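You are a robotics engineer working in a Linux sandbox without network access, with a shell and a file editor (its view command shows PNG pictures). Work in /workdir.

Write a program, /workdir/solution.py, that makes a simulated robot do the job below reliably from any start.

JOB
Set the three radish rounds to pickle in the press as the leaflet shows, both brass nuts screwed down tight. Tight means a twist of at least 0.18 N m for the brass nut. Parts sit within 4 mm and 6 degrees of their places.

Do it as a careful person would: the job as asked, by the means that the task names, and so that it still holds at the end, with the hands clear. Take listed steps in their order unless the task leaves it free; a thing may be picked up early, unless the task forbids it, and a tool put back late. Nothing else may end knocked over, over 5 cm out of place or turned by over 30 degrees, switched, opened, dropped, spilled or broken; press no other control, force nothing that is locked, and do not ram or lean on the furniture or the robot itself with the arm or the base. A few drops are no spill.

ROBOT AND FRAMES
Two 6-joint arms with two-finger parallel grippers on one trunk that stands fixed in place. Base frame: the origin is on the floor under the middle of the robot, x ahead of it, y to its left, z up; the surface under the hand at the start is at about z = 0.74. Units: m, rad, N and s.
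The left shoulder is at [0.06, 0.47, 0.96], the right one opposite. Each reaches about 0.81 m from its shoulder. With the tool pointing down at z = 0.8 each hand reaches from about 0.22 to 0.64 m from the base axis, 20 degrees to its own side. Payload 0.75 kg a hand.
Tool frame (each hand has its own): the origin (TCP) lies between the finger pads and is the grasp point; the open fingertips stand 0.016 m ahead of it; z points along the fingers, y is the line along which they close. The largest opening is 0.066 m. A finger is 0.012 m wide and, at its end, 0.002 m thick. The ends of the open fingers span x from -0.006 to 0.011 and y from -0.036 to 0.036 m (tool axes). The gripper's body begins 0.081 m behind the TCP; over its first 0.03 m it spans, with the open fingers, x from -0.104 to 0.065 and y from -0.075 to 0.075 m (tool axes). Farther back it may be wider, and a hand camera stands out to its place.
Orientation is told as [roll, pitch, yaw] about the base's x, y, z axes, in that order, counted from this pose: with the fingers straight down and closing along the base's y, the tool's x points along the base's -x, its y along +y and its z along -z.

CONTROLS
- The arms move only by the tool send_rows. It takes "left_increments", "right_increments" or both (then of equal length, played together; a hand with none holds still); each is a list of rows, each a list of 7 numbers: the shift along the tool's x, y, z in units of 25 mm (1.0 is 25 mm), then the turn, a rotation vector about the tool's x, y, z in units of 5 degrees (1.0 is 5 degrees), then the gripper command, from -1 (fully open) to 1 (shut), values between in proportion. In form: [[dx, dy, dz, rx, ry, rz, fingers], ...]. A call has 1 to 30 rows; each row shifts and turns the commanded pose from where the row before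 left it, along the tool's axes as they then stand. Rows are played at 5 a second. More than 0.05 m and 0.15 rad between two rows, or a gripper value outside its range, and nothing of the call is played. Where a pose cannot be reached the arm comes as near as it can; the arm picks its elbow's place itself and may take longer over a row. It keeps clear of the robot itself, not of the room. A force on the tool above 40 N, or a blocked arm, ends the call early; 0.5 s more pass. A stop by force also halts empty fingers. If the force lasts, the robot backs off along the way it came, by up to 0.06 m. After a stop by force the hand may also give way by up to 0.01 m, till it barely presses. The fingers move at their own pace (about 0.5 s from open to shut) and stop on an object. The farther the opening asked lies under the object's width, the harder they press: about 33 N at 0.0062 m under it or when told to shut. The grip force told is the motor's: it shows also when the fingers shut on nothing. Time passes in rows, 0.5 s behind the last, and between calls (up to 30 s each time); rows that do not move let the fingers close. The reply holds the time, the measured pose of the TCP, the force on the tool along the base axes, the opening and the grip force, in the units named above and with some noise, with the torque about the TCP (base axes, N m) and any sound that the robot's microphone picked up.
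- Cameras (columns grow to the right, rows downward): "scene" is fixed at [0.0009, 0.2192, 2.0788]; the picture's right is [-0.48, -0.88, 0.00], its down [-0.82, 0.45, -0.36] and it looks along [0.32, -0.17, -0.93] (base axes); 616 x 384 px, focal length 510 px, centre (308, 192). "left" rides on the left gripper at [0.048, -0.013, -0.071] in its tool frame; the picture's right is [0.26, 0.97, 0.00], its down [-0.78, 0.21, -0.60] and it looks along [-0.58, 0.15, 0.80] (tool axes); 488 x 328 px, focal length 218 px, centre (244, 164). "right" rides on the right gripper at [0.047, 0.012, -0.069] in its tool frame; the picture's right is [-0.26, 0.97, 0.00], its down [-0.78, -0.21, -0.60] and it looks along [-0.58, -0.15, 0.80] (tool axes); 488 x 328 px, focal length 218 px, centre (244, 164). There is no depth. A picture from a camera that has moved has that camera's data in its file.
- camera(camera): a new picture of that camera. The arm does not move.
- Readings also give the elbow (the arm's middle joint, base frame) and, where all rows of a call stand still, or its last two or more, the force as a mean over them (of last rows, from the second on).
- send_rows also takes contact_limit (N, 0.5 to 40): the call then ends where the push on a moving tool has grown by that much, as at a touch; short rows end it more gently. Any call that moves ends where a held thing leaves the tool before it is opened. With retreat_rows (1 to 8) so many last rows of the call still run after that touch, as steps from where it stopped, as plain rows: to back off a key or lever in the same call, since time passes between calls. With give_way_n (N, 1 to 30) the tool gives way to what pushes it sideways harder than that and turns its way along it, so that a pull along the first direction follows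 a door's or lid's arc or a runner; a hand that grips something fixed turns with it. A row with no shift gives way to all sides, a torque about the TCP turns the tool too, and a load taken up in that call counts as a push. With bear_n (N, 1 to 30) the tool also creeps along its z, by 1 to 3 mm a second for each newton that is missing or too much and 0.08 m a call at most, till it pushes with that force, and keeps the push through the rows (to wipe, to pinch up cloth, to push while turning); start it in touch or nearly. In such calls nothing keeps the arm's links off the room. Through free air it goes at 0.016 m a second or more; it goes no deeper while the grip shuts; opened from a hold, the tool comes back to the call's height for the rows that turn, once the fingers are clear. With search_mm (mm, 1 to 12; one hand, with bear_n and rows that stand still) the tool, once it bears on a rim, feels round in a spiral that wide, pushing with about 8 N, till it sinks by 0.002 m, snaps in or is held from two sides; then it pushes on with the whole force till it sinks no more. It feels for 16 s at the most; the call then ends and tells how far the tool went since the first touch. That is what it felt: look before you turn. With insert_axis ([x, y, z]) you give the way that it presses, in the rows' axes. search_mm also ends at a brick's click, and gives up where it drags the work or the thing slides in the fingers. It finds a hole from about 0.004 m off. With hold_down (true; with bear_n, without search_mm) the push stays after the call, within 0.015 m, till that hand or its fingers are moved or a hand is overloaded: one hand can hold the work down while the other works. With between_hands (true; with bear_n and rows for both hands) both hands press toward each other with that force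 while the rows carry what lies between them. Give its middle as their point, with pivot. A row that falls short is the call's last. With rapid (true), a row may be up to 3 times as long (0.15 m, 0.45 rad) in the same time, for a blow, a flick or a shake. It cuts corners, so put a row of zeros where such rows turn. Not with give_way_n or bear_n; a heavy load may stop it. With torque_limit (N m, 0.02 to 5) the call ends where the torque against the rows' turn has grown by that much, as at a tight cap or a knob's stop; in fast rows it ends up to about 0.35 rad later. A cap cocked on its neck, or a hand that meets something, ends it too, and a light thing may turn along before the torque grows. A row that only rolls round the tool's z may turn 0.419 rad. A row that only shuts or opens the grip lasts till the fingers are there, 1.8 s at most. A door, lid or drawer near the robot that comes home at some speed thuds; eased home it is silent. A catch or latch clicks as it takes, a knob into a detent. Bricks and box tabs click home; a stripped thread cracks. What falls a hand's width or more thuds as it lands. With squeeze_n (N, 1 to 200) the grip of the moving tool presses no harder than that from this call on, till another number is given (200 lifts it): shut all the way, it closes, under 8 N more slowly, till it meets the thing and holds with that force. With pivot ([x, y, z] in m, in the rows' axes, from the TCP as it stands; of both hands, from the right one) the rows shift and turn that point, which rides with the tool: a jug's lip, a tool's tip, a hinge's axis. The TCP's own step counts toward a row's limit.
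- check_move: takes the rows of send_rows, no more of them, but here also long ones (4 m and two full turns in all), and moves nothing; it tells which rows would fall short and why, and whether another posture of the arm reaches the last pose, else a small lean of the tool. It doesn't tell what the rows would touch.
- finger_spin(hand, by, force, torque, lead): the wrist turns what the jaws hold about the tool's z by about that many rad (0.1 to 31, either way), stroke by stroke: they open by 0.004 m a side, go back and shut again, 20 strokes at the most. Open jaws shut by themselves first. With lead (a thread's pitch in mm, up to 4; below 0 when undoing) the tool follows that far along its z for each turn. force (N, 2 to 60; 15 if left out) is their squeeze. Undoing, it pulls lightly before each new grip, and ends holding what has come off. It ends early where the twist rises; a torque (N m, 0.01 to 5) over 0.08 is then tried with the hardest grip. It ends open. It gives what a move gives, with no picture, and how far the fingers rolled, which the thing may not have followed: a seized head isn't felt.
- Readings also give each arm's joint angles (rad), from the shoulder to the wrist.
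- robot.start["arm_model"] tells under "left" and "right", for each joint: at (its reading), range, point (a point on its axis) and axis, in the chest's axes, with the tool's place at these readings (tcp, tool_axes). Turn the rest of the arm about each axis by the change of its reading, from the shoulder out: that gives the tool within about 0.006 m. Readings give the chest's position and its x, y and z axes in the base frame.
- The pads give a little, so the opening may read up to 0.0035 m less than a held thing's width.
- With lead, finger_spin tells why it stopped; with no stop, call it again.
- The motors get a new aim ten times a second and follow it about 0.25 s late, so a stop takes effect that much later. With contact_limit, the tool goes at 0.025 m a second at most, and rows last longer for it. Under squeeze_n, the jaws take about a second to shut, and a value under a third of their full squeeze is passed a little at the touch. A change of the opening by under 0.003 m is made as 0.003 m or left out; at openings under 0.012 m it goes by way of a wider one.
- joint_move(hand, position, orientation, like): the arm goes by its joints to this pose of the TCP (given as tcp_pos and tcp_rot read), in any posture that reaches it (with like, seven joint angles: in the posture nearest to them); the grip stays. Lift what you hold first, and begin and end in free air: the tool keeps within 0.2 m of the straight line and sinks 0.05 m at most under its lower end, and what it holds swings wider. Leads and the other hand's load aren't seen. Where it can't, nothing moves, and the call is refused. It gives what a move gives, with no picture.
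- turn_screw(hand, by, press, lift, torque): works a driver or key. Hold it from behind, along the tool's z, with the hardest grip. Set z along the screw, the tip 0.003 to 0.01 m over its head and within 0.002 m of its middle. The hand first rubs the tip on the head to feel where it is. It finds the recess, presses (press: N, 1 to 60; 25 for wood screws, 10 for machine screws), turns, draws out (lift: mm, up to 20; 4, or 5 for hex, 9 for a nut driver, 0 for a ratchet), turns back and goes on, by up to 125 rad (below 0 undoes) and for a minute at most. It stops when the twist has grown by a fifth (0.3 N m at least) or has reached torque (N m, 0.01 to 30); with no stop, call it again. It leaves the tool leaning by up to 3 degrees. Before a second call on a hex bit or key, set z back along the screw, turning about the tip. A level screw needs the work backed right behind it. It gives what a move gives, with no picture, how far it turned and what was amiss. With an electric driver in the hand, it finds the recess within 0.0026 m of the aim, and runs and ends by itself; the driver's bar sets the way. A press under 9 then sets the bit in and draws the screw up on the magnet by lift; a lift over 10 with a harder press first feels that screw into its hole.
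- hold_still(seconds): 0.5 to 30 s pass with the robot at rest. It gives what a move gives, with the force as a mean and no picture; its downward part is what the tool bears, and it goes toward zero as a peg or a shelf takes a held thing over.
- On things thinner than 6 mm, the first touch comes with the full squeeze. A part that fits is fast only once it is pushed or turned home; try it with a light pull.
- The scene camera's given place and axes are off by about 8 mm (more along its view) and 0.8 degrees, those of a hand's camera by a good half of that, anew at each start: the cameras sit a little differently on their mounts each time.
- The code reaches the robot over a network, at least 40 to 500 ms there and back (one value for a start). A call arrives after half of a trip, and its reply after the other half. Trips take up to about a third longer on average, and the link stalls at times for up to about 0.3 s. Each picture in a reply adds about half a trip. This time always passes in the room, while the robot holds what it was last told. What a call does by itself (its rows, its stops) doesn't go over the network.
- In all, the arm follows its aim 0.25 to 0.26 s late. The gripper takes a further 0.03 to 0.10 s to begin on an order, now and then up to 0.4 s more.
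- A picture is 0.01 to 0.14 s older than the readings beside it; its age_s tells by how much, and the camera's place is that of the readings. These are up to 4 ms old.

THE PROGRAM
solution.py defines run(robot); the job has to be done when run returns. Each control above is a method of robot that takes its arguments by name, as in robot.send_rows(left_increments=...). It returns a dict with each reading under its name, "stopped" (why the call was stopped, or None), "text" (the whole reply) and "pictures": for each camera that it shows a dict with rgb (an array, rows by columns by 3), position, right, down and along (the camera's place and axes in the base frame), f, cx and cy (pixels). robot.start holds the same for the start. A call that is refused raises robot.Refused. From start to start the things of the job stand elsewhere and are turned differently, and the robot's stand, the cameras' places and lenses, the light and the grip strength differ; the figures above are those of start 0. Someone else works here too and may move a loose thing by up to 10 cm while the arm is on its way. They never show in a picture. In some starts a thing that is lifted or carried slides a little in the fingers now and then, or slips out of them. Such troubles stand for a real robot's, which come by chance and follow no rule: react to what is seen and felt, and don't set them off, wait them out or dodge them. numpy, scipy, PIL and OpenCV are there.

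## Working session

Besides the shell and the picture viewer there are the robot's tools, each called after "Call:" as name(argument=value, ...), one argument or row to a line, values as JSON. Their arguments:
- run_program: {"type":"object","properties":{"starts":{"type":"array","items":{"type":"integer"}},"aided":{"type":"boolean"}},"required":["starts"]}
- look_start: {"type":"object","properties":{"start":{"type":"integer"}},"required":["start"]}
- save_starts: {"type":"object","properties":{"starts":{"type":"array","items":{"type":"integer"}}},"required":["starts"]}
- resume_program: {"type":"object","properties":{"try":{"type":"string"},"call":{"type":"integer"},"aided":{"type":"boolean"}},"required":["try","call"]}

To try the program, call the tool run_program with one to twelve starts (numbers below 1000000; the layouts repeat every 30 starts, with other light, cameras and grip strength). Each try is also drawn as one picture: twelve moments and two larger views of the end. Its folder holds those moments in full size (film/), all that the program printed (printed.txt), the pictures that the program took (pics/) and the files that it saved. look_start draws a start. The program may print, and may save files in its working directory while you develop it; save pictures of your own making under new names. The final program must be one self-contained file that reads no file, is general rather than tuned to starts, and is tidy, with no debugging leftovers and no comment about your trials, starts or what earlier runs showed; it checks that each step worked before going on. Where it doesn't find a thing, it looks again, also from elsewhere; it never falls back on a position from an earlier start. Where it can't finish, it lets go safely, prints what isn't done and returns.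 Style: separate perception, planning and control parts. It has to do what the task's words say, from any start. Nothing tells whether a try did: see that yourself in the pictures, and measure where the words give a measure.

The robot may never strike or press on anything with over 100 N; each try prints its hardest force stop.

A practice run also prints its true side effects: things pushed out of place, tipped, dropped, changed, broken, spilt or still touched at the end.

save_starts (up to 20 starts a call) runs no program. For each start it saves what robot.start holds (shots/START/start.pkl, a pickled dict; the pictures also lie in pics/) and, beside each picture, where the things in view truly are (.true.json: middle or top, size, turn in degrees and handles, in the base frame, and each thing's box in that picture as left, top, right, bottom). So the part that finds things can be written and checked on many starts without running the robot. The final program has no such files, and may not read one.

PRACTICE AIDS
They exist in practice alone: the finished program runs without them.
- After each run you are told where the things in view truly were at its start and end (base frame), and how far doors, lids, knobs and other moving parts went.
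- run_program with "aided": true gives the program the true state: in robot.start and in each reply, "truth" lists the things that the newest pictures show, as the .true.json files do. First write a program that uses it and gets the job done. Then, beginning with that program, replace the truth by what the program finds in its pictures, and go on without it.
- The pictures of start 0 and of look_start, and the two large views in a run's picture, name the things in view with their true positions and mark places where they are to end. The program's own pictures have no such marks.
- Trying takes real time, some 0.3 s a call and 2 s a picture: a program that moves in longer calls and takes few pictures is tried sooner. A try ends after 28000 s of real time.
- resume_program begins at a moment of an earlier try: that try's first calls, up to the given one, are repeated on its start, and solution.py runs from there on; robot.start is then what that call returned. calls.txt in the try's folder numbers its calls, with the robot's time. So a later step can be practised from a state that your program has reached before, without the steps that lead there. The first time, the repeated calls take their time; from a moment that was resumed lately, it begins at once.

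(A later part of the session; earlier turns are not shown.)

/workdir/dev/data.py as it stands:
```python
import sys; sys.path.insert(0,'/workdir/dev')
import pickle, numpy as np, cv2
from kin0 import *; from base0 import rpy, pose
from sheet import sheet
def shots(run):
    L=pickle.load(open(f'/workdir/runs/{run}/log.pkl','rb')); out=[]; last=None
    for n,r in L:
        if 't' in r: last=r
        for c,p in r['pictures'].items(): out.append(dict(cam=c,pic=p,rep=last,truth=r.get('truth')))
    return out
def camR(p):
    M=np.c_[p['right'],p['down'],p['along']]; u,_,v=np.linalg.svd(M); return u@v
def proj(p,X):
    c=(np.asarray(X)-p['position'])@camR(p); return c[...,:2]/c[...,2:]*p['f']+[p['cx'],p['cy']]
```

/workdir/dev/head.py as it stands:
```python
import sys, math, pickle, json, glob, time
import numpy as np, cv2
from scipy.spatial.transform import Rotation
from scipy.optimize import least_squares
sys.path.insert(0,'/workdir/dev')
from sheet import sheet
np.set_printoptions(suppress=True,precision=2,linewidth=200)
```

```bash
cd /workdir; cat src/61_skills*; cat src/50_arm*; cat src/70_job*
```

```text
# ======================================================================================
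# Control: carrying, sliding and drawing things
# ======================================================================================

def approach(bench, arm, thing, local, clearance):
    """Bring the open hand over its pose along the thing's axes, by sight; returns that pose."""
    arm.set_fingers(FULL_OPENING)
    bench.look(arm, thing, raised(upright(thing.pose) @ local, clearance))
    hover = within_reach(arm.model, raised(upright(thing.pose) @ local, clearance))
    bench.travel(arm, hover)
    arm.settle(hover, 0.003, 0.005, 0.03)
    bench.look_again(arm, thing)
    return upright(thing.pose) @ local


def grasp(arm, goal, grips, opening):
    """Go down round the thing and close on it."""
    arm.set_fingers(opening)
    arm.settle(raised(goal, arm.miss(goal)[1]), 0.002, 0.005)
    arm.descend(goal, stride=0.012)
    if arm.miss(goal)[1] > 0.008:
        raise Setback("the fingers came down on something")
    arm.set_fingers(0.0, squeeze_n=grips.squeeze)
    if abs(arm.opening - grips.width) > 0.005:
        raise Setback("the fingers did not close on the part")


def rise(arm, height):
    """Straight up, as far as the reach allows; a push that the arm has built up is let go first."""
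    arm.relax()
    arm.move(within_reach(arm.model, raised(arm.tool, height)), 0.01)


def back_off(bench, arm):
    """Up into free air; a load that has slipped out or is caught is left behind."""
    if arm.load:
        with contextlib.suppress(Setback):
            rise(arm, 0.06)
            if arm.opening > 0.4 * GRIPS[arm.load.shape].width:
                return
        lost, arm.load = arm.load, None
        lost.pose = arm.tool @ arm.hold
        bench.world.lay_flat(lost)
    arm.set_fingers(arm.opening + 0.006)
    rise(arm, 0.06)
    arm.set_fingers(FULL_OPENING)


def depth_of(shape, grip):
    """How far the fingertips reach below the thing's top."""
    return shape.size[2] - apply(grip, [0, 0, FINGERTIP])[2] + 0.004


def pick(bench, carry):
    thing, arm = carry.thing, bench.use(carry.hand)
    thing.pose = thing.pose @ carry.turn
    goal = approach(bench, arm, thing, carry.grip, depth_of(thing.shape, carry.grip) + 0.012)
    grasp(arm, goal, GRIPS[thing.shape], carry.opening)
    arm.load, arm.hold, thing.seat = thing, inverse(arm.tool) @ thing.pose, None
    arm.hold[1, 3] = inverse(carry.grip)[1, 3]
    rise(arm, 0.025)
    bench.picture(arm, widths=(1.0, 2.5))
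    return arm


def release(arm, gap):
    """Open a little; tells how far the fingers have to rise to be clear of the thing."""
    thing, depth = arm.load, depth_of(arm.load.shape, inverse(arm.hold))
    thing.pose, arm.load = arm.tool @ arm.hold, None
    arm.set_fingers(GRIPS[thing.shape].width + gap)
    return depth


def lower_on_table(bench, arm, target):
    thing = arm.load
    bench.travel(arm, raised(target @ inverse(arm.hold), 0.03))
    bench.picture(arm)
    goal = target @ inverse(arm.hold)
    arm.move(raised(goal, 0.012))
    if arm.land(goal, 0.006, beyond=0.016) > 0.011:
        raise Setback(f"something lies where the {thing.shape.name} is to be put down")
    rise(arm, release(arm, 0.014) + 0.03)
    arm.set_fingers(FULL_OPENING)


def put_down(bench, arm, target):
    thing = arm.load
    lower_on_table(bench, arm, target)
    thing.stopovers += 1
    bench.world.lay_flat(thing)
    bench.locate(bench.picture(arm), thing, resting_doubt(thing.shape, 4, 3))


def tip_over(bench, plan):
    """Put a toppled nut down so steeply that it falls on its next side; the next look checks that."""
    nut = plan.thing
    lower_on_table(bench, pick(bench, plan), plan.target @ tipped(nut.shape))
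    nut.shape, nut.pose = FALLEN_NUT if nut.shape is UPTURNED_NUT else NUT, plan.target


def haul(arm, start, shift):
    """Draw something along; the aim leads by as much as friction needs."""
    goal, aim = shifted(start, shift), start
    near = min(0.003, 0.2 * np.linalg.norm(shift))
    for _ in range(6):
        rest = (goal - arm.tool)[:3, 3] * [1, 1, 0]
        if rest @ unit(shift) < near or np.linalg.norm((aim - arm.tool)[:2, 3]) > 0.06:
            break
        arm.push(shifted(aim, rest), 0.008, aim)
        aim = shifted(aim, rest)
    arm.relax()


def rub(arm, thing, press, shift):
    """Press shut fingertips on the thing and take it along."""
    arm.set_fingers(0.0, squeeze_n=200)
    press = raised(press, arm.land(press, 0.008, beyond=0.016))
    arm.push(raised(press, -0.011))
    haul(arm, raised(press, -0.011), shift)
    thing.pose = shifted(thing.pose, (arm.tool - press)[:3, 3] * [1, 1, 0])
    rise(arm, 0.05)


def slide(bench, plan):
    thing, arm = plan.thing, bench.use(plan.hand)
    rub(arm, thing, approach(bench, arm, thing, inverse(upright(thing.pose)) @ plan.press, 0.02), plan.shift)
    bench.survey()


def drag(bench, plan):
    """Take the tub by a post and draw it along."""
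    tub, arm = bench.world.tub, bench.use(plan.hand)
    local = plan.post @ plan.grip
    goal = approach(bench, arm, tub, local, depth_of(TUB, local) + 0.012)
    grasp(arm, goal, GRIPS[POST], GRIPS[POST].width + 0.016)
    start = arm.tool
    haul(arm, start, plan.shift)
    post = (tub.pose @ plan.post + arm.tool - start)[:2, 3]
    along = unit(post - (tub.pose @ inverse(plan.post))[:2, 3]) * np.sign(plan.post[0, 3])
    bench.world.place(tub, flat_pose(*(post - along * plan.post[0, 3]), math.atan2(*along[::-1])))
    arm.set_fingers(GRIPS[POST].width + 0.016)
    rise(arm, depth_of(TUB, local) + 0.03)
    arm.set_fingers(FULL_OPENING)
    bench.locate(bench.picture(arm), tub, resting_doubt(TUB, 8, 5))


# ======================================================================================
# Control: a soft arm with friction in its joints
# ======================================================================================

Contact = namedtuple("Contact", "tool moment")


class Arm:
    """Moves one tool to true poses, making up for joint offsets, sag and friction."""

    FRICTION = 2.6  # the upward force that the joints' friction feigns on the way down, at the most

    def __init__(self, robot, hand):
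        self.robot, self.hand, self.model = robot, hand, ArmModel(hand)
        self.trim = np.zeros(6)  # what the joints have lately lacked in free air
        self.fingers, self.shot = -1.0, None
        self.load = self.hold = None  # the thing in the fingers, and its pose along the tool's axes
        self._read(robot.start)
        self.command = read_pose(robot.start, hand)

    def _call(self, control, **arguments):
        try:
            self._read(control(**arguments))
        except self.robot.Refused as refusal:
            self._anchor()
            raise Setback(f"the {self.hand} arm refused a move ({refusal})") from None

    def _read(self, reply):
        self.reply = reply
        self.joints = joints_for(self.hand, read_pose(reply, self.hand))
        self.opening = reply[self.hand + "_opening"]
        self.borne, self.moment = reply[self.hand + "_ft_force"][2], np.array(reply[self.hand + "_moment"])

    @property
    def true_joints(self):
        return self.joints + self.model.offsets

    @property
    def tool(self):
        return self.model.tool(self.joints)

    def _anchor(self):
        """After a stop the robot holds the arm where it stands, and goes on from there."""
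        self.command = self._aim(self.true_joints, 0)

    def _aim(self, wanted, way):
        """The command that brings the joints to these true angles, as they move this way."""
        reach = np.linalg.norm((wrist_of(forward(self.hand, wanted)) - SHOULDER[self.hand])[:2])
        sag = np.array([0, 42 * reach, 8, 0, 0, 0]) * 1e-3
        friction = np.array([4, 23 * reach, 5.5, 1, 1, 3.5]) * 1e-3
        aim = wanted - self.model.offsets - sag + way * friction + self.trim
        aim[2] = max(aim[2], 0.3)
        return forward(self.hand, aim)

    def _play(self, commands, **options):
        rows = []
        for target in commands:
            step = difference(self.command, target)
            count = max(1, math.ceil(np.linalg.norm(step[:3]) / 0.048),
                        math.ceil(np.linalg.norm(step[3:]) / 0.145))
            start = self.command
            for k in range(1, count + 1):
                waypoint = blend(start, target, k / count)
                step = difference(self.command, waypoint)
                rows.append([*map(float, step[:3] / 0.025), *map(float, np.degrees(step[3:]) / 5),
                             self.fingers])
                self.command = waypoint
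        for first in range(0, len(rows), 30):
            self._call(self.robot.send_rows, **{self.hand + "_increments": rows[first:first + 30]}, **options)
            if self.reply["stopped"] or "out of reach" in self.reply["text"]:
                self._anchor()
                raise Setback(f"the {self.hand} arm stopped short ({self.reply['stopped']})")

    def press(self, path, start=None):
        """Aim through true joint angles, whatever holds the arm back; tells which way each went."""
        previous, way, commands = self.true_joints if start is None else start, np.zeros(6), []
        for wanted in path:
            change = np.where(np.abs(wanted - previous) > 1.5e-3, wanted - previous, 0.0)
            way, previous = np.where(change != 0, np.sign(change), way), previous + change
            commands.append(self._aim(wanted, way))
        self._play(commands)
        return way

    def _learn(self, wanted, way):
        lack = np.clip(wanted - self.true_joints, -0.015, 0.015)
        self.trim = np.clip(self.trim + np.where(way == 0, 0.2, 0.35) * lack, -0.02, 0.02)

    def follow(self, path):
        """Go through true joint angles in free air, and learn from what the joints lack at the end."""
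        self._learn(path[-1], self.press(path))

    def move(self, goal, pace=0.015):
        self.follow(straight_path(self.hand, self.tool, goal, pace))

    def push(self, goal, pace=0.015, start=None):
        self.press(straight_path(self.hand, self.tool if start is None else start, goal, pace))

    def _big_joints(self, goal):
        """Joint angles for a goal nearby; the shoulder is not turned by less than it sticks."""
        wanted = joints_for(self.hand, goal)
        if abs(wanted[0] - self.true_joints[0]) < 0.0035:
            wanted[0] = self.true_joints[0]
        return wanted

    def _pointing(self, joints, goal):
        """The same big joints, with the wrist bent so that the tool is plumb with the goal."""
        wrist = wrist_of(forward(self.hand, joints))
        across = (goal[:2, 3] - wrist[:2]) / HAND_LENGTH
        axis = np.r_[across, -math.sqrt(1 - across @ across)]
        R = rot_exp(np.cross(goal[:3, 2], axis)) @ goal[:3, :3]
        return joints_for(self.hand, pose(wrist + HAND_LENGTH * axis, R))

    def nudge(self, goal):
        """A short step. The big joints stick, so the smaller ones do their last millimetres."""
        now, wanted = self.true_joints, self._big_joints(goal)
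        kept = np.r_[wanted[0], now[1:]]
        lever = (wrist_of(forward(self.hand, kept + 1e-4 * np.eye(6)[2]))
                 - wrist_of(forward(self.hand, kept))) / 1e-4
        gap = wrist_of(goal) - wrist_of(forward(self.hand, kept))
        bend = gap[2] / lever[2] if abs(gap[2]) > 0.0015 else 0.0
        if np.linalg.norm(gap - bend * lever) < 0.0025 and abs(gap[2]) < 0.007:
            wanted[1:3] = now[1:3] + [0, bend]
        wanted = self._pointing(wanted, goal)
        self.follow([now + 0.7 * (wanted - now), wanted])

    def miss(self, goal):
        """How far the tool is off sideways, in height and in its turn about the vertical."""
        gap = self.tool[:3, 3] - goal[:3, 3]
        return np.linalg.norm(gap[:2]), gap[2], rot_log(self.tool[:3, :3] @ goal[:3, :3].T)[2]

    def settle(self, goal, within, height=0.003, turn=0.012, rounds=6):
        for _ in range(rounds):
            aside, above, twist = self.miss(goal)
            if aside < within and abs(above) < height and abs(twist) < turn:
                break
            self.nudge(goal)

    def descend(self, goal, stride=0.008, tipping=np.inf, gently=True):
        """Down till something bears or tips the tool, and no farther than goal; tells of a contact."""
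        level, last = self.tool[2, 3], self.true_joints
        while level > goal[2, 3] + 0.001:
            step, before = min(stride, level - goal[2, 3]), self.tool[2, 3]
            level -= step
            wanted = self._pointing(self._big_joints(raised(goal, level - goal[2, 3])), goal)
            way = self.press([last + share * (wanted - last) for share in (0.45, 0.85, 1.0)], last)
            last, stalled = wanted, before - self.tool[2, 3] < 0.65 * step
            if (self.borne > self.FRICTION * (1.3 if stalled and gently else 2.6)
                    or self.tool[2, 3] - level > 0.012 or np.linalg.norm(self.moment[:2]) > tipping):
                contact = Contact(self.tool, self.moment)
                self.relax()
                return contact
            if self.borne < self.FRICTION or not stalled:
                self._learn(wanted, way)
        return None

    def land(self, goal, stride, beyond=0.012, gently=True):
        """Down onto whatever lies at about the goal; tells how high over the goal that is."""
        contact = self.descend(raised(goal, -beyond), stride, gently=gently)
        return (contact.tool if contact else self.tool)[2, 3] - goal[2, 3]

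    def relax(self):
        """Take the command back to where the tool is, so that it no longer pushes."""
        rest = self._aim(self.true_joints, 0)
        self._play([blend(self.command, rest, share) for share in (0.5, 1.0)])

    def jump(self, goal):
        """Go by the robot's own joint move, which also sets the command anew."""
        aim = joints_for(self.hand, goal) - self.model.offsets
        command = forward(self.hand, aim)
        angles = Rotation.from_matrix(command[:3, :3] @ POINTING_DOWN).as_euler("xyz")
        self._call(self.robot.joint_move, hand=self.hand, position=command[:3, 3].tolist(),
                   orientation=angles.tolist(), like=np.insert(aim, 2, 0.0).tolist())
        self.command, self.trim = command, np.zeros(6)

    def roll(self, angle, pace=0.4, **options):
        """Turn the hand clockwise about its own axis; tells whether it was stopped."""
        count, before = math.ceil(abs(angle) / pace), self.rolled
        rows = [[0.0] * 5 + [math.degrees(angle / count) / 5, self.fingers]] * count
        self._call(self.robot.send_rows, **{self.hand + "_increments": rows}, **options)
        stopped = bool(self.reply["stopped"])
        self.command = self.command @ turn_pose(self.rolled - before if stopped else angle)
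        return stopped

    @property
    def rolled(self):
        """How far the hand stands clockwise of the middle of its range."""
        return SIDE[self.hand] * self.joints[5]

    def set_fingers(self, opening, **options):
        fingers = float(np.clip(1 - 2 * opening / FULL_OPENING, -1, 1))
        if fingers != self.fingers:
            self.fingers = fingers
            self._play([self.command], **options)

    def shoot(self):
        record = self.robot.camera(camera=self.hand)["pictures"][self.hand]
        joints = joints_for(self.hand, told_place(record) @ inverse(CAMERA_MOUNT[self.hand]))
        self.shot = Shot(self.hand, record["rgb"], told_lens(record), joints, self.opening)
        return self.shot

    def blank_picture(self):
        """The camera's lens and what the fingers now cover, for planning a view."""
        return self.model.picture(self.shot._replace(opening=self.opening))


# ======================================================================================
# The job
# ======================================================================================

class Job:
    SKILLS = {Slide: slide, Centring: centre, Drag: drag, Tipping: tip_over, Tightening: screw_further}
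    TROUBLE = (Setback, ValueError)  # the latter where a fit or a plan has no solution

    def __init__(self, robot):
        self.bench = Bench(robot)
        self.world = self.bench.world
        self.planner = Planner(self.world, self.bench.models)

    def perform(self, move):
        if type(move) in self.SKILLS:
            self.SKILLS[type(move)](self.bench, move)
        elif move.seat is None:
            put_down(self.bench, pick(self.bench, move), move.target)
        else:
            install(self.bench, move)

    def free_hands(self):
        """Go up into free air, put down what is still held, and park."""
        bench = self.bench
        for hand, arm in bench.arms.items():
            if hand not in bench.parked:
                back_off(bench, arm)
                if arm.load:
                    put_down(bench, arm, self.planner.rest_for(arm))
        bench.park(*SIDE)

    def recover(self, why):
        for _ in range(4):
            print(f"Starting the step afresh: {why}.")
            for hand in set(SIDE) - self.bench.parked:
                self.planner.mishaps[hand].append(self.bench.arms[hand].tool)
            try:
                self.free_hands()
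                return self.bench.survey()
            except self.TROUBLE as setback:
                why = setback
        raise why

    def give_up_on(self, seat):
        """Parts that cannot be got at may have been misread, so they are sought afresh."""
        for thing in self.planner.candidates(seat) if self.world.tub.pose is not None else ():
            if thing.seat is None:
                self.world.refute(thing)
        raise Setback(f"no way is seen to get {seat.name}")

    def fill(self, seat):
        for _ in range(24):
            if seat.name not in (other.name for other in open_seats(self.world)):
                return
            try:
                move = self.world.tub.pose is not None and self.planner.next_move(seat)
                if not move:
                    self.give_up_on(seat)
                self.perform(move)
            except self.TROUBLE as why:
                self.recover(why)
        raise Setback("a step has failed too often")

    def do(self):
        try:
            self.bench.calibrate()
            self.bench.survey()
            for seat in SEATS:
                self.fill(seat)
            print("The press is loaded and both nuts are tight.")
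        except self.TROUBLE as why:
            print(f"Stopping, since {why}. Not done: {'; '.join(s.name for s in open_seats(self.world))}.")
        with contextlib.suppress(*self.TROUBLE):
            self.free_hands()


def run(robot):
    Job(robot).do()
```

```bash
cd /workdir; cat src/30_fitting*; cat dev/n2.py; cat dev/rec.py dev/j1.py dev/lib.py
```

```text
# ======================================================================================
# Perception: fitting a shape to the edges in a picture
# ======================================================================================

NEAR = 0.2
Matches = namedtuple("Matches", "index pixel normal worth crease tried")
Sighting = namedtuple("Sighting", "pose support count matches")


def sample(image, pixels):
    pixels = pixels.astype(np.float32)
    return cv2.remap(image, pixels[..., 0], pixels[..., 1], cv2.INTER_LINEAR,
                     borderMode=cv2.BORDER_REPLICATE)


class Picture:
    """A picture with the place and lens of its camera."""

    def __init__(self, rgb, place, lens):
        self.rgb = np.asarray(rgb, np.float32)
        self.place, self.lens = place, np.array(lens, float)
        self.blocked = np.zeros(self.rgb.shape[:2], np.uint8)
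        self.blocked[:2], self.blocked[-2:], self.blocked[:, :2], self.blocked[:, -2:] = 1, 1, 1, 1
        self._logs, self._cues = cv2.split(np.log(self.rgb + 8)), {}

    def cue(self, name):
        if name not in self._cues:
            self._cues[name] = CUES[name](*self._logs)
        return self._cues[name]

    def pixels(self, points):
        """Pixels of points that are given along the camera's axes."""
        return points[..., :2] / np.maximum(points[..., 2:], 0.002) * self.lens[0] + self.lens[1:]

    def project(self, T, points):
        return self.pixels(apply(inverse(self.place) @ T, points))

    def block(self, T, hulls, margin):
        """Leave out the part of the picture that these convex hulls cover."""
        for hull in hulls:
            outline = cv2.convexHull(np.clip(self.project(T, hull), -9000, 9000).astype(np.int32))
            cv2.fillConvexPoly(self.blocked, outline, 1)
            cv2.polylines(self.blocked, [outline], True, 1, 2 * margin)

    def is_clear(self, pixels):
        return sample(self.blocked, pixels.reshape(1, -1, 2)).reshape(pixels.shape[:-1]) == 0


def crossings(shape, origin, targets):
    """Where rays from origin (0) through targets (1) enter and leave each solid."""
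    start = (origin - shape.centres) @ shape.axes.T
    pace = ((targets - origin) @ shape.axes.T)[:, None] + 1e-12
    first, second = (-shape.slabs - start) / pace, (shape.slabs - start) / pace
    return np.minimum(first, second).max(2), np.maximum(first, second).min(2)


def visible_edges(picture, shape, T, others):
    """Indices of the edge points that the picture should show, and which of them are creases.

    A crease has the thing itself on both sides.
    """
    view = inverse(T) @ picture.place
    eye = view[:3, 3]
    sight = unit(eye - shape.point)
    facing, other = (shape.face * sight).sum(1), (shape.other * sight).sum(1)
    creases = (shape.kind == CORNER) & (np.minimum(facing, other) > 0.08)
    seen = np.where(shape.kind <= OUTLINE, facing * other < 0, facing > 0.15) | creases
    depth = (shape.point - eye) @ view[:3, 2]
    seen &= (depth > 0.02) & ((depth < NEAR) | (shape.kind != FINE_MARK))
    index = np.flatnonzero(seen & picture.is_clear(picture.project(T, shape.point)))
    if len(shape.centres) and len(index):
        enter, leave = crossings(shape, eye, shape.point[index] + 0.0005 * shape.face[index])
        hits = (enter < leave) & (leave > 0) & (np.arange(len(shape.centres)) != shape.solid[index, None])
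        creases[index] |= hits.any(1) & (shape.kind[index] <= OUTLINE)
        index = index[~(hits & (enter < 0.99)).any(1)]
    index = index[~creases[index] | (depth[index] < 2 * NEAR)]
    for other_shape, other_pose in others:
        relative = inverse(other_pose) @ T
        enter, leave = crossings(other_shape, apply(relative, eye),
                                 apply(relative, shape.point[index]))
        index = index[~((enter < leave) & (leave > 0) & (enter < 0.97)).any(1)]
    return index, creases[index]


def telling_edges(picture, shape, T, others):
    index, creases = visible_edges(picture, shape, T, others)
    return index[~creases]


def edge_frames(picture, shape, T, index):
    """Pixels of edge points, and the directions in which they lead off the thing."""
    points = shape.point[index]
    pixels = picture.project(T, points)
    along = unit(picture.project(T, points + 1e-4 * shape.tangent[index]) - pixels)
    outward = shape.other[index] + shape.face[index] * (shape.kind[index, None] <= OUTLINE)
    normals = along[:, ::-1] * [-1, 1]
    flip = ((picture.project(T, points + 1e-4 * outward) - pixels) * normals).sum(1) < 0
    return pixels, np.where(flip[:, None], -normals, normals)


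def edge_jacobian(picture, T, points, normals):
    """How far edge points move across their edges (pixels) when T is nudged."""
    relative = inverse(picture.place) @ T
    seen = apply(relative, points)
    depth = np.maximum(seen[:, 2:], 0.002)
    pull = np.c_[normals, -(normals * seen[:, :2]).sum(1, keepdims=True) / depth]
    pull = pull * picture.lens[0] / depth @ relative[:3, :3]
    return np.c_[pull, np.cross(points, pull)]


def smoothed(profiles, sigma):
    return cv2.GaussianBlur(profiles, (int(sigma * 6) | 1, 1), sigma, borderType=cv2.BORDER_REPLICATE)


def edge_profiles(picture, shape, index, pixels, normals, steps):
    """Along a line across each edge point: its cue's strength, plain contrast, and the colours."""
    lines = pixels[:, None] + steps[:, None] * normals[:, None]
    aside = (normals[:, ::-1] * [-1.2, 1.2])[:, None]

    def read(image, rows):
        return sum(sample(image, lines[rows] + k * aside[rows]) for k in (-1, 0, 1)) / 3

    def fall(values):
        return -5 * np.gradient(smoothed(values, 1.6), axis=1)

    ridges, strength = shape.kind[index, None] == RIDGE, np.zeros(lines.shape[:2], np.float32)
    for cue in np.unique(shape.cue[index]):
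        rows = shape.cue[index] == cue
        values = read(picture.cue(CUE_NAMES[cue]), rows)
        strength[rows] = np.where(ridges[rows], 2 * (smoothed(values, 2.5) - smoothed(values, 7)), fall(values))
    colours = read(picture.rgb, slice(None))
    contrast = np.linalg.norm(fall(np.log(colours + 20)), axis=2)
    clear = cv2.dilate(sample(picture.blocked, lines), np.ones((1, 5), np.uint8)) == 0
    return strength * clear, contrast * clear, colours


def peak_merits(strength, least, offsets):
    """Peaks of the profiles, the strong and the near ones first; offsets are in standard deviations."""
    peaks = (strength >= np.roll(strength, 1, 1)) & (strength >= np.roll(strength, -1, 1))
    peaks &= (strength > least) & (np.abs(offsets) <= 2.5)
    return peaks * np.sqrt(np.abs(strength)) * np.exp(-0.25 * offsets ** 2)


def match_edges(picture, shape, T, covariance, others):
    """Look across each visible edge point, as far as the pose is in doubt, for its edge.

    Where glare or shade hides the thing's colour, any sharp edge will do, but is worth less.
    """
    index, creases = visible_edges(picture, shape, T, others)
    if not len(index):
        return Matches(index, np.zeros((0, 2)), np.zeros((0, 2)), np.zeros(0), creases, 0)
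    pixels, normals = edge_frames(picture, shape, T, index)
    J = edge_jacobian(picture, T, shape.point[index], normals)
    doubt = np.clip(np.sqrt(((J @ covariance) * J).sum(1)), 1.0, 12.0)[:, None]
    half = int(5 * doubt.max()) + 10
    steps = np.arange(-half, half + 1) * 0.5
    strength, contrast, colours = edge_profiles(picture, shape, index, pixels, normals, steps)
    merit = peak_merits(strength, 0.07, steps / doubt)
    typical = merit.any(1) & ~creases
    contrast *= creases[:, None] | (strength > -0.07) & (shape.kind[index, None] != RIDGE)
    merit = np.where(typical[:, None], merit, peak_merits(contrast, 0.18, steps / doubt))
    rows = np.flatnonzero(merit.any(1))
    around = (rows[:, None], merit[rows].argmax(1)[:, None] + np.arange(-4, 5))
    # A step lies where the colour changes fastest, a ridge where the cue is strongest.
    colours, strength = colours[around], strength[around]
    jump = colours[:, -2:].mean(1) - colours[:, :2].mean(1)
    change = np.gradient((colours * jump[:, None]).sum(2), axis=1)
    weights = np.where(shape.kind[index[rows], None] == RIDGE, strength, change)
    weights = np.maximum(weights - 0.3 * weights.max(1, keepdims=True), 1e-6)
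    offsets = (weights * steps[around[1]]).sum(1) / weights.sum(1)
    found = pixels[rows] + offsets[:, None] * normals[rows]
    tried = np.where(shape.cue[index] == CUE_NAMES.index("mirror"), 0.5, 1.0)[~creases].sum()
    return Matches(index[rows], found, normals[rows], np.where(typical[rows], 1.0, 0.6), creases[rows], tried)


def misfit(picture, shape, T, matches):
    gaps = picture.project(T, shape.point[matches.index]) - matches.pixel
    return (gaps * matches.normal).sum(1)


def refine(picture, shape, T, prior, covariance, others, doubt):
    """Pull T onto the edges, with a search that narrows from doubt down to a pixel."""
    stiffness = np.linalg.inv(covariance)
    for share in (1.0, 0.6, 0.35, 0.2, 0.1, 0.03, 0.0):
        matches = match_edges(picture, shape, T, doubt * share ** 2, others)
        points = shape.point[matches.index]
        for _ in range(3):
            J = edge_jacobian(picture, T, points, matches.normal)
            gaps = misfit(picture, shape, T, matches)
            scale = 0.6 + 0.7 * share * np.sqrt(((J @ doubt) * J).sum(1)).clip(0, 12)
            weights = matches.worth ** 2 / (scale ** 2 + gaps ** 2)
            information = J.T @ (J * weights[:, None])
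            pull = J.T @ (weights * gaps) + stiffness @ difference(prior, T)
            T = nudged(T, -np.linalg.solve(information + stiffness, pull))
    worth = matches.worth * (np.abs(misfit(picture, shape, T, matches)) < 1.3)
    return Sighting(T, worth[~matches.crease].sum() / max(matches.tried, 1), worth.sum(), matches)


def likely_poses(picture, shape, prior, covariance, others, keep):
    """Among many poses drawn round the prior, those under which most edges show."""
    index = telling_edges(picture, shape, prior, others)
    if len(index) < 8:
        return []
    index = index[::1 + len(index) // 90]
    _, normals = edge_frames(picture, shape, prior, index)
    steps = np.random.default_rng(0).multivariate_normal(np.zeros(6), covariance, 4000) * 1.2
    turns = Rotation.from_rotvec(steps[:, 3:]).as_matrix()
    pixels = picture.project(prior, shape.point[index] @ turns.transpose(0, 2, 1) + steps[:, None, :3])
    scores = np.zeros(pixels.shape[:2])
    for cue, kind in set(zip(shape.cue[index], shape.kind[index] == RIDGE)):
        columns = (shape.cue[index] == cue) & ((shape.kind[index] == RIDGE) == kind)
        image = cv2.GaussianBlur(picture.cue(CUE_NAMES[cue]), (0, 0), 2.5)
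        at, across = pixels[:, columns], 4 * normals[columns]
        inner, outer = sample(image, at - across), sample(image, at + across)
        rise = 4 * (sample(image, at) - (inner + outer) / 2) if kind else inner - outer
        scores[:, columns] = np.clip(rise, -0.1, 0.2)
    totals = (scores * (sample(picture.blocked, pixels) == 0)).sum(1)
    chosen = []
    for k in np.argsort(-totals)[:200]:
        if len(chosen) < keep and all(np.abs(pixels[k] - pixels[j]).mean() > 4 for j in chosen):
            chosen.append(k)
    return [nudged(prior, steps[k]) for k in chosen]


def fit(picture, shape, prior, covariance, others=(), tries=3):
    """The pose near the prior that the picture supports best."""
    sightings = [refine(picture, shape, prior, prior, covariance, others, covariance)]
    for T in likely_poses(picture, shape, prior, covariance, others, tries):
        sightings.append(refine(picture, shape, T, prior, covariance, others, covariance / 6))

    def merit(sighting):
        step = difference(prior, sighting.pose)
        return sighting.count * (0.5 + sighting.support) - step @ np.linalg.solve(covariance, step)

    return max(sightings, key=merit)
exec(open('/workdir/dev/lib.py').read())
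import re
rows=[]
for D in sorted(glob.glob('/workdir/runs/0[34][0-9]*')):
    if D<'/workdir/runs/036' or not os.path.exists(D+'/log.pkl'): continue
    d=pickle.load(open(D+'/log.pkl','rb')); L=open(D+'/dev.txt').read().split('\n'); off=d.get('offset',0)
    carries=[(int(m.group(1)),m.group(2)) for l in L for m in [re.match(r'\[(\d+) \d+s\] CARRY nut (\w+) .*screwed',l)] if m]
    for n0,hand in carries:
        fs=[f for f in d['fits'] if n0<f['n']<n0+32]
        tubs=[f for f in fs if f['shape']=='tub']
        if len(tubs)<3: continue
        ft=tubs[2]; ns=[f for f in fs if f['n']==ft['n'] and f['shape']=='nut']
        if not ns: continue
        fn=ns[0]; tr=ft['truth']; tub=[t for t in tr if t['name']=='press tub']
        c=apply(fn['pose'],[0,0,.009]); nut=min([t for t in tr if t['name']=='brass nut'],key=lambda t:np.linalg.norm(c-t['centre']))
        # the true stud is where the nut ends
        end=[r for _,_,r in d['log'] if r.get('truth')]
        ends=[t for k in range(ft['n']-off+25,min(ft['n']-off+45,len(d['log']))) for t in d['log'][k][2].get('truth') or [] if t['name']=='brass nut' and np.linalg.norm(np.array(t['centre'])-nut['centre'])<.03]
        if not ends: continue
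        stud=np.median([t['centre'] for t in ends],axis=0)
        est=min([(ft['pose']@p)[:3,3] for p in POST_PLACES],key=lambda p:np.linalg.norm(p[:2]-c[:2]))
        e=(c-nut['centre'])-np.r_[est[:2]-stud[:2],est[2]-.74]
        R=(ft['place']@inverse(CAMERA_MOUNT[hand]))[:3,:3]; et=R.T@e*1e3
        rest=[f for f in fs if f['shape']=='nut' and f['n']<tubs[0]['n']]
        zs=[round((apply(f['pose'],[0,0,.009])[2]-min([t for t in f['truth'] if t['name']=='brass nut'] or [dict(centre=[0,0,0])],key=lambda t:np.linalg.norm(f['pose'][:3,3]-t['centre']))['centre'][2])*1e3,1) for f in rest]
        print(D[-11:],hand[0],'tool xyz err',et.round(1),'nut z',round((c-nut['centre'])[2]*1e3,1),'tub z',round((est[2]-.74)*1e3,1),[float(z) for z in zs]); rows.append([*et,(c-nut['centre'])[2]*1e3])
r=np.array(rows); print(r.mean(0),r.std(0)); print(np.corrcoef(r.T)); 
for k in (2,3): p=np.polyfit(r[:,k],r[:,0],1); print(p,(r[:,0]-np.polyval(p,r[:,k])).std())

import pickle, time, traceback
MAX_SETBACKS=5
np.set_printoptions(suppress=True,precision=1,linewidth=200)
class Recorder:
    def __init__(s,robot): s._r=robot; s.start=robot.start; s.Refused=robot.Refused; s.log=[('start',{},robot.start)]; s.out=open('dev.txt','w'); s.truth=robot.start.get('truth'); s.t=0; s.n=0; s.fits=[]
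    def __getattr__(s,name):
        if name.startswith('__'): raise AttributeError(name)
        def call(**kw):
            rep=getattr(s._r,name)(**kw); s.n+=1; s.log.append((name,kw,{k:v for k,v in dict(rep).items() if k!='pictures' or name=='camera'})); s.truth=rep.get('truth') or s.truth; s.t=rep.get('t',s.t); return rep
        return call
    def P(s,*a): print(f'[{s.n} {s.t:.0f}s]',*a,file=s.out,flush=True)
    def save(s,**extra): pickle.dump(dict(log=s.log,fits=s.fits,**extra),open('log.pkl','wb'))
_SH={'press tub':TUB,'drain grid':GRID,'radish round':RADISH,'pressing plate':PLATE,'cross bar':BAR,'brass nut':NUT,'small cutting board':BOARD}
def instrument(robot):
    G=globals(); P=robot.P; old_fit=G['fit']
    def fit_(picture,shape,prior,cov,others=(),tries=3):
        s=old_fit(picture,shape,prior,cov,others,tries)
        if picture.rgb.shape[0]==328 and shape.name!='fingers' and abs(picture.place[2,3])>.1:
            d=difference(prior,s.pose); tr=[t for t in robot.truth or [] if _SH.get(t['name']) is (NUT if 'nut' in shape.name else shape)]; e=''
            if tr:
                c=apply(s.pose,[0,0,shape.corners[:,2].max()/2]); t=min(tr,key=lambda t:np.linalg.norm(c-t['centre'])); e=f"err {(c-t['centre'])*1e3} yaw {math.degrees(wrap(yaw_of(s.pose)-math.radians(t['yaw']),math.pi)) if shape.symmetry else 0:.1f} tilt {math.degrees(tilt_of(s.pose)):.1f}/{t.get('tilt')}"
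            robot.fits.append(dict(n=robot.n,place=picture.place,lens=picture.lens,blocked=np.packbits(picture.blocked),shape=shape.name,prior=prior,cov=cov,pose=s.pose,others=[(a.name,b) for a,b in others],truth=robot.truth))
            (shape is not FALLEN_NUT or s.support>.75) and P('   fit',shape.name[:5],f'{s.support:.2f}/{s.count:.0f}',d[:3]*1e3,np.degrees(d[3:]),e)
        return s
    G['fit']=fit_
    for name in ('settle','descend'):
        def wrapm(old,name=name):
            def f(self,goal,*a,**k):
                n=robot.n; r=old(self,goal,*a,**k); P('  ',name,self.hand[0],robot.n-n,np.array(self.miss(goal))*1e3,r.moment if r is not None else '',self.__dict__.pop('strides','')); return r
            return f
        setattr(Arm,name,wrapm(getattr(Arm,name)))
    for name in ('roll',):
        def wrapm(old,name=name):
            def f(self,*a,**k):
                T=self.tool; r=old(self,*a,**k); (abs(a[0])>.1 and (a[0]<0 or not r)) or P('  ',name,round(a[0],2),'moved',(self.tool-T)[:3,3]*1e3,'q6',round(self.rolled,2),'lag',round(SIDE[self.hand]*joints_for(self.hand,self.command)[5]-self.rolled,3),'F',self.reply[self.hand+'_ft_force'],'M',self.reply[self.hand+'_moment'][2],'open',round(self.opening*1e3,1),'|',(self.reply['stopped'] or '')[:90],[l for l in self.reply['text'].split('\n') if 'heard' in l],'| true',true_nuts(robot)); return r
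            return f
        setattr(Arm,name,wrapm(getattr(Arm,name)))
    old_pr=Arm.press
    def pr(self,path,start=None):
        r=old_pr(self,path,start)
        if start is not None: self.strides=self.__dict__.get('strides','')+f" {np.linalg.norm((self.tool-forward(self.hand,path[-1]))[:2,3])*1e3:.1f}/{self.borne:.0f}"
        return r
    Arm.press=pr
    old_h=G['hole_heights']
    def hh(b,a): r=old_h(b,a); P('   holes',np.array(r)*1e3,[(apply(inverse(b.world.tub.pose)@a.load.pose@p,[0,0,0])*1e3)[:2] for p in POST_PLACES]); return r
    G['hole_heights']=hh
    old_w=G['wring']
    def wr(a): r=old_w(a); P('wrung',round(r,2)); return r
    G['wring']=wr
    old_r=Job.recover
    def recover(self,why): P('SETBACK',why); robot.setbacks=getattr(robot,'_r') and robot.__dict__.get('setbacks',0)+1; assert robot.setbacks<=MAX_SETBACKS; old_r(self,why)
    Job.recover=recover
    old_f=Arm.set_fingers
    def sf(self,o,**k):
        n=robot.n; old_f(self,o,**k)
        if robot.n>n and o<.066: P('   fingers',round(o*1e3),'->',round(self.opening*1e3,1),self.reply[self.hand+'_gripper_force'])
    Arm.set_fingers=sf
    old_p=Job.perform
    def perform(self,m):
        checkpoint(self,robot)
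        if isinstance(m,Carry): P('CARRY',m.thing.shape.name,m.hand,'lean',round(math.degrees(math.asin(-m.grip[2,0]))),'merit',round(m.merit,1),m.thing.position[:2]*1e3,'->',m.seat.name if m.seat else m.target[:2,3]*1e3)
        elif isinstance(m,Tightening): P('TIGHTEN',m.hand)
        elif isinstance(m,Tipping): P('TIP',m.thing.shape.name,m.hand,round(m.merit,1),m.thing.position[:2]*1e3,'->',m.target[:2,3]*1e3)
        elif isinstance(m,Slide): P('SLIDE',m.thing.shape.name,m.hand,round(math.degrees(math.acos(-m.press[2,2]))),m.thing.position[:2]*1e3,m.shift[:2]*1e3)
        elif isinstance(m,Centring): P('CENTRE',m.hand,round(math.degrees(math.acos(-m.press[2,2]))),m.seat.name,apply(inverse(self.world.tub.pose),m.thing.position)*1e3)
        else: P('DRAG',m.hand,m.shift[:2]*1e3)
        old_p(self,m)
        if isinstance(m,(Carry,Centring)) and m.seat and m.thing.seat is not None: P('  SEAT est',(m.thing.seat-m.seat.pose)[:3,3]*1e3,'true',true_seats(robot,self.world,m.thing.shape))
    Job.perform=perform
def true_seats(robot,W,shape):
    tub=[t for t in robot.truth or [] if t['name']=='press tub']
    if not tub: return None
    y=math.radians(tub[0]['yaw']); y+=math.pi*(math.cos(y-yaw_of(W.tub.pose))<0); V=inverse(flat_pose(*tub[0]['centre'][:2],y))
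    return [((apply(V,t['centre'])-[0,0,shape.size[2]/2])*1e3,t.get('tilt')) for t in robot.truth if _SH.get(t['name']) is shape and np.linalg.norm(apply(V,t['centre'])[:2]/[.125,.05])<1]
def survey_errors(robot,W):
    return [round(min([np.linalg.norm(t.position[:2]-u['centre'][:2])*1e3 for u in robot.truth or [] if _SH.get(u['name']) is t.shape],default=-1)) for t in W.things if t.pose is not None]
def true_nuts(robot):
    tub=[t for t in robot.truth or [] if t['name']=='press tub']
    return tub and [((np.array(t['centre'])-[*tub[0]['centre'][:2],.749])*1e3,t['yaw'],t.get('tilt')) for t in robot.truth if t['name']=='brass nut' and t['centre'][2]>.8]+[tub[0]['yaw']]+[(t['foot_top_z'],t['tilt']) for t in robot.truth if t['name']=='cross bar']
def checkpoint(job,robot):
    b=job.bench; W=b.world
    pickle.dump(dict(arms={h:{k:(v and tuple(v) if k=='shot' else v if k not in('load',) else v and W.things.index(v)) for k,v in a.__dict__.items() if k not in('robot','model','reply')} for h,a in b.arms.items()},errors={h:m.errors for h,m in b.models.items()},
        things=[(t.pose,t.seat) for t in W.things],extra=[{k:v for k,v in t.__dict__.items() if k not in('shape','kind','pose','seat')} for t in W.things],shapes=[t.shape.name for t in W.things],planner={k:v for k,v in job.planner.__dict__.items() if k not in('world','models')},bare=W.bare,clutter=W.clutter,parked=b.parked,correction=b.correction,board_moved=job.planner.board_moved,n=robot.n),open(f'cp{robot.n}.pkl','wb'))
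def restore(job,robot,path):
    d=pickle.load(open(path,'rb')); b=job.bench; W=b.world
    for h,a in b.arms.items():
        a.__dict__.update(d['arms'][h]); a.model.errors=d['errors'][h]; a.shot=Shot(*a.shot)
        if a.load is not None: a.load=W.things[a.load]
    for t,(p,s) in zip(W.things,d['things']): t.pose,t.seat=p,s
    for t,e in zip(W.things,d.get('extra',[])): t.__dict__.update(e)
    for t,n in zip(W.things,d.get('shapes',[])): t.shape={s.name:s for s in GRIPS}.get(n,t.shape)
    job.planner.__dict__.update(d.get('planner',{}))
    W.bare,W.clutter,b.parked,b.correction,job.planner.board_moved=d['bare'],d['clutter'],d['parked'],d['correction'],d['board_moved']; robot.n=d['n']
def run(robot):
    robot=Recorder(robot); instrument(robot); job=Job(robot); P=robot.P; off=0
    try:
        if RESUME: restore(job,robot,RESUME); off=robot.n
        else: job.bench.calibrate(); job.bench.survey(); P('surveyed',[t.shape.name for t in job.world.things if t.pose is None],survey_errors(robot,job.world))
        seats=[GRID_SEAT,*RADISH_SEATS,PLATE_SEAT,BAR_SEAT,*NUT_SEATS]
        for s in seats[:UPTO]: job.fill(s)
        checkpoint(job,robot); job.free_hands(); job.bench.overview(); P('END',[(s.name[:3],true_seats(robot,job.world,s)) for s in (GRID,RADISH,PLATE,BAR,NUT)])
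    except Exception: P(traceback.format_exc()[-900:])
    finally: robot.save(errors={h:m.errors for h,m in job.bench.models.items()},offset=off)
import os; os.environ.setdefault('OMP_NUM_THREADS','1')
exec(open('/workdir/dev/head.py').read())
for _f in sorted(glob.glob('/workdir/src/*.py')): exec(compile(open(_f).read(),_f,'exec'))
from data import shots
def mkshot(s):
    h=s['cam']; return Shot(h,s['pic']['rgb'],told_lens(s['pic']),joints_for(h,read_pose(s['rep'],h)),s['rep'][h+'_opening'])
SH={'press tub':TUB,'drain grid':GRID,'radish round':RADISH,'pressing plate':PLATE,'cross bar':BAR,'brass nut':NUT,'small cutting board':BOARD}
def truth(things):
    return [(SH[t['name']],flat_pose(*t['centre'][:2],math.radians(t['yaw']),t['centre'][2]-t['size'][2]/2)) for t in things if t['name'] in SH]
def start_truth(s): return truth(json.load(open(f'/workdir/shots/{s%30}/pics/000_scene.true.json'))['things'])
def overlay(pic,items,z=1,im=None):
    if im is None:
        im=cv2.resize(np.ascontiguousarray(pic.rgb[:,:,::-1]).astype(np.uint8),None,fx=z,fy=z,interpolation=cv2.INTER_CUBIC)
    P=lambda u:tuple(np.round((u+.5)*z-.5).clip(-1e4,1e4).astype(int))
    for shape,T,m in items:
        for u in pic.project(T,shape.point[visible_edges(pic,shape,T,())[0]]): cv2.circle(im,P(u),0 if z<2 else 1,(0,0,255),-1)
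        if m is not None:
            for u in m.pixel: cv2.circle(im,P(u),0 if z<2 else 1,(255,0,255) if shape is GRID else (0,255,0),-1)
    return im
def load_cp(run,n):
    d=pickle.load(open(glob.glob(f'/workdir/runs/{run}*/cp{n}.pkl')[0],'rb')); W=World(); M={h:ArmModel(h) for h in SIDE}
    for h in SIDE: M[h].errors=d['errors'][h]
    for t,(p,s) in zip(W.things,d['things']): t.pose,t.seat=p,s
    for t,n in zip(W.things,d.get('shapes',[])): t.shape={s.name:s for s in GRIPS}.get(n,t.shape)
    W.bare,W.clutter=d['bare'],d['clutter']; return W,M,Planner(W,M)
np.set_printoptions(suppress=True,precision=2,linewidth=200)
```

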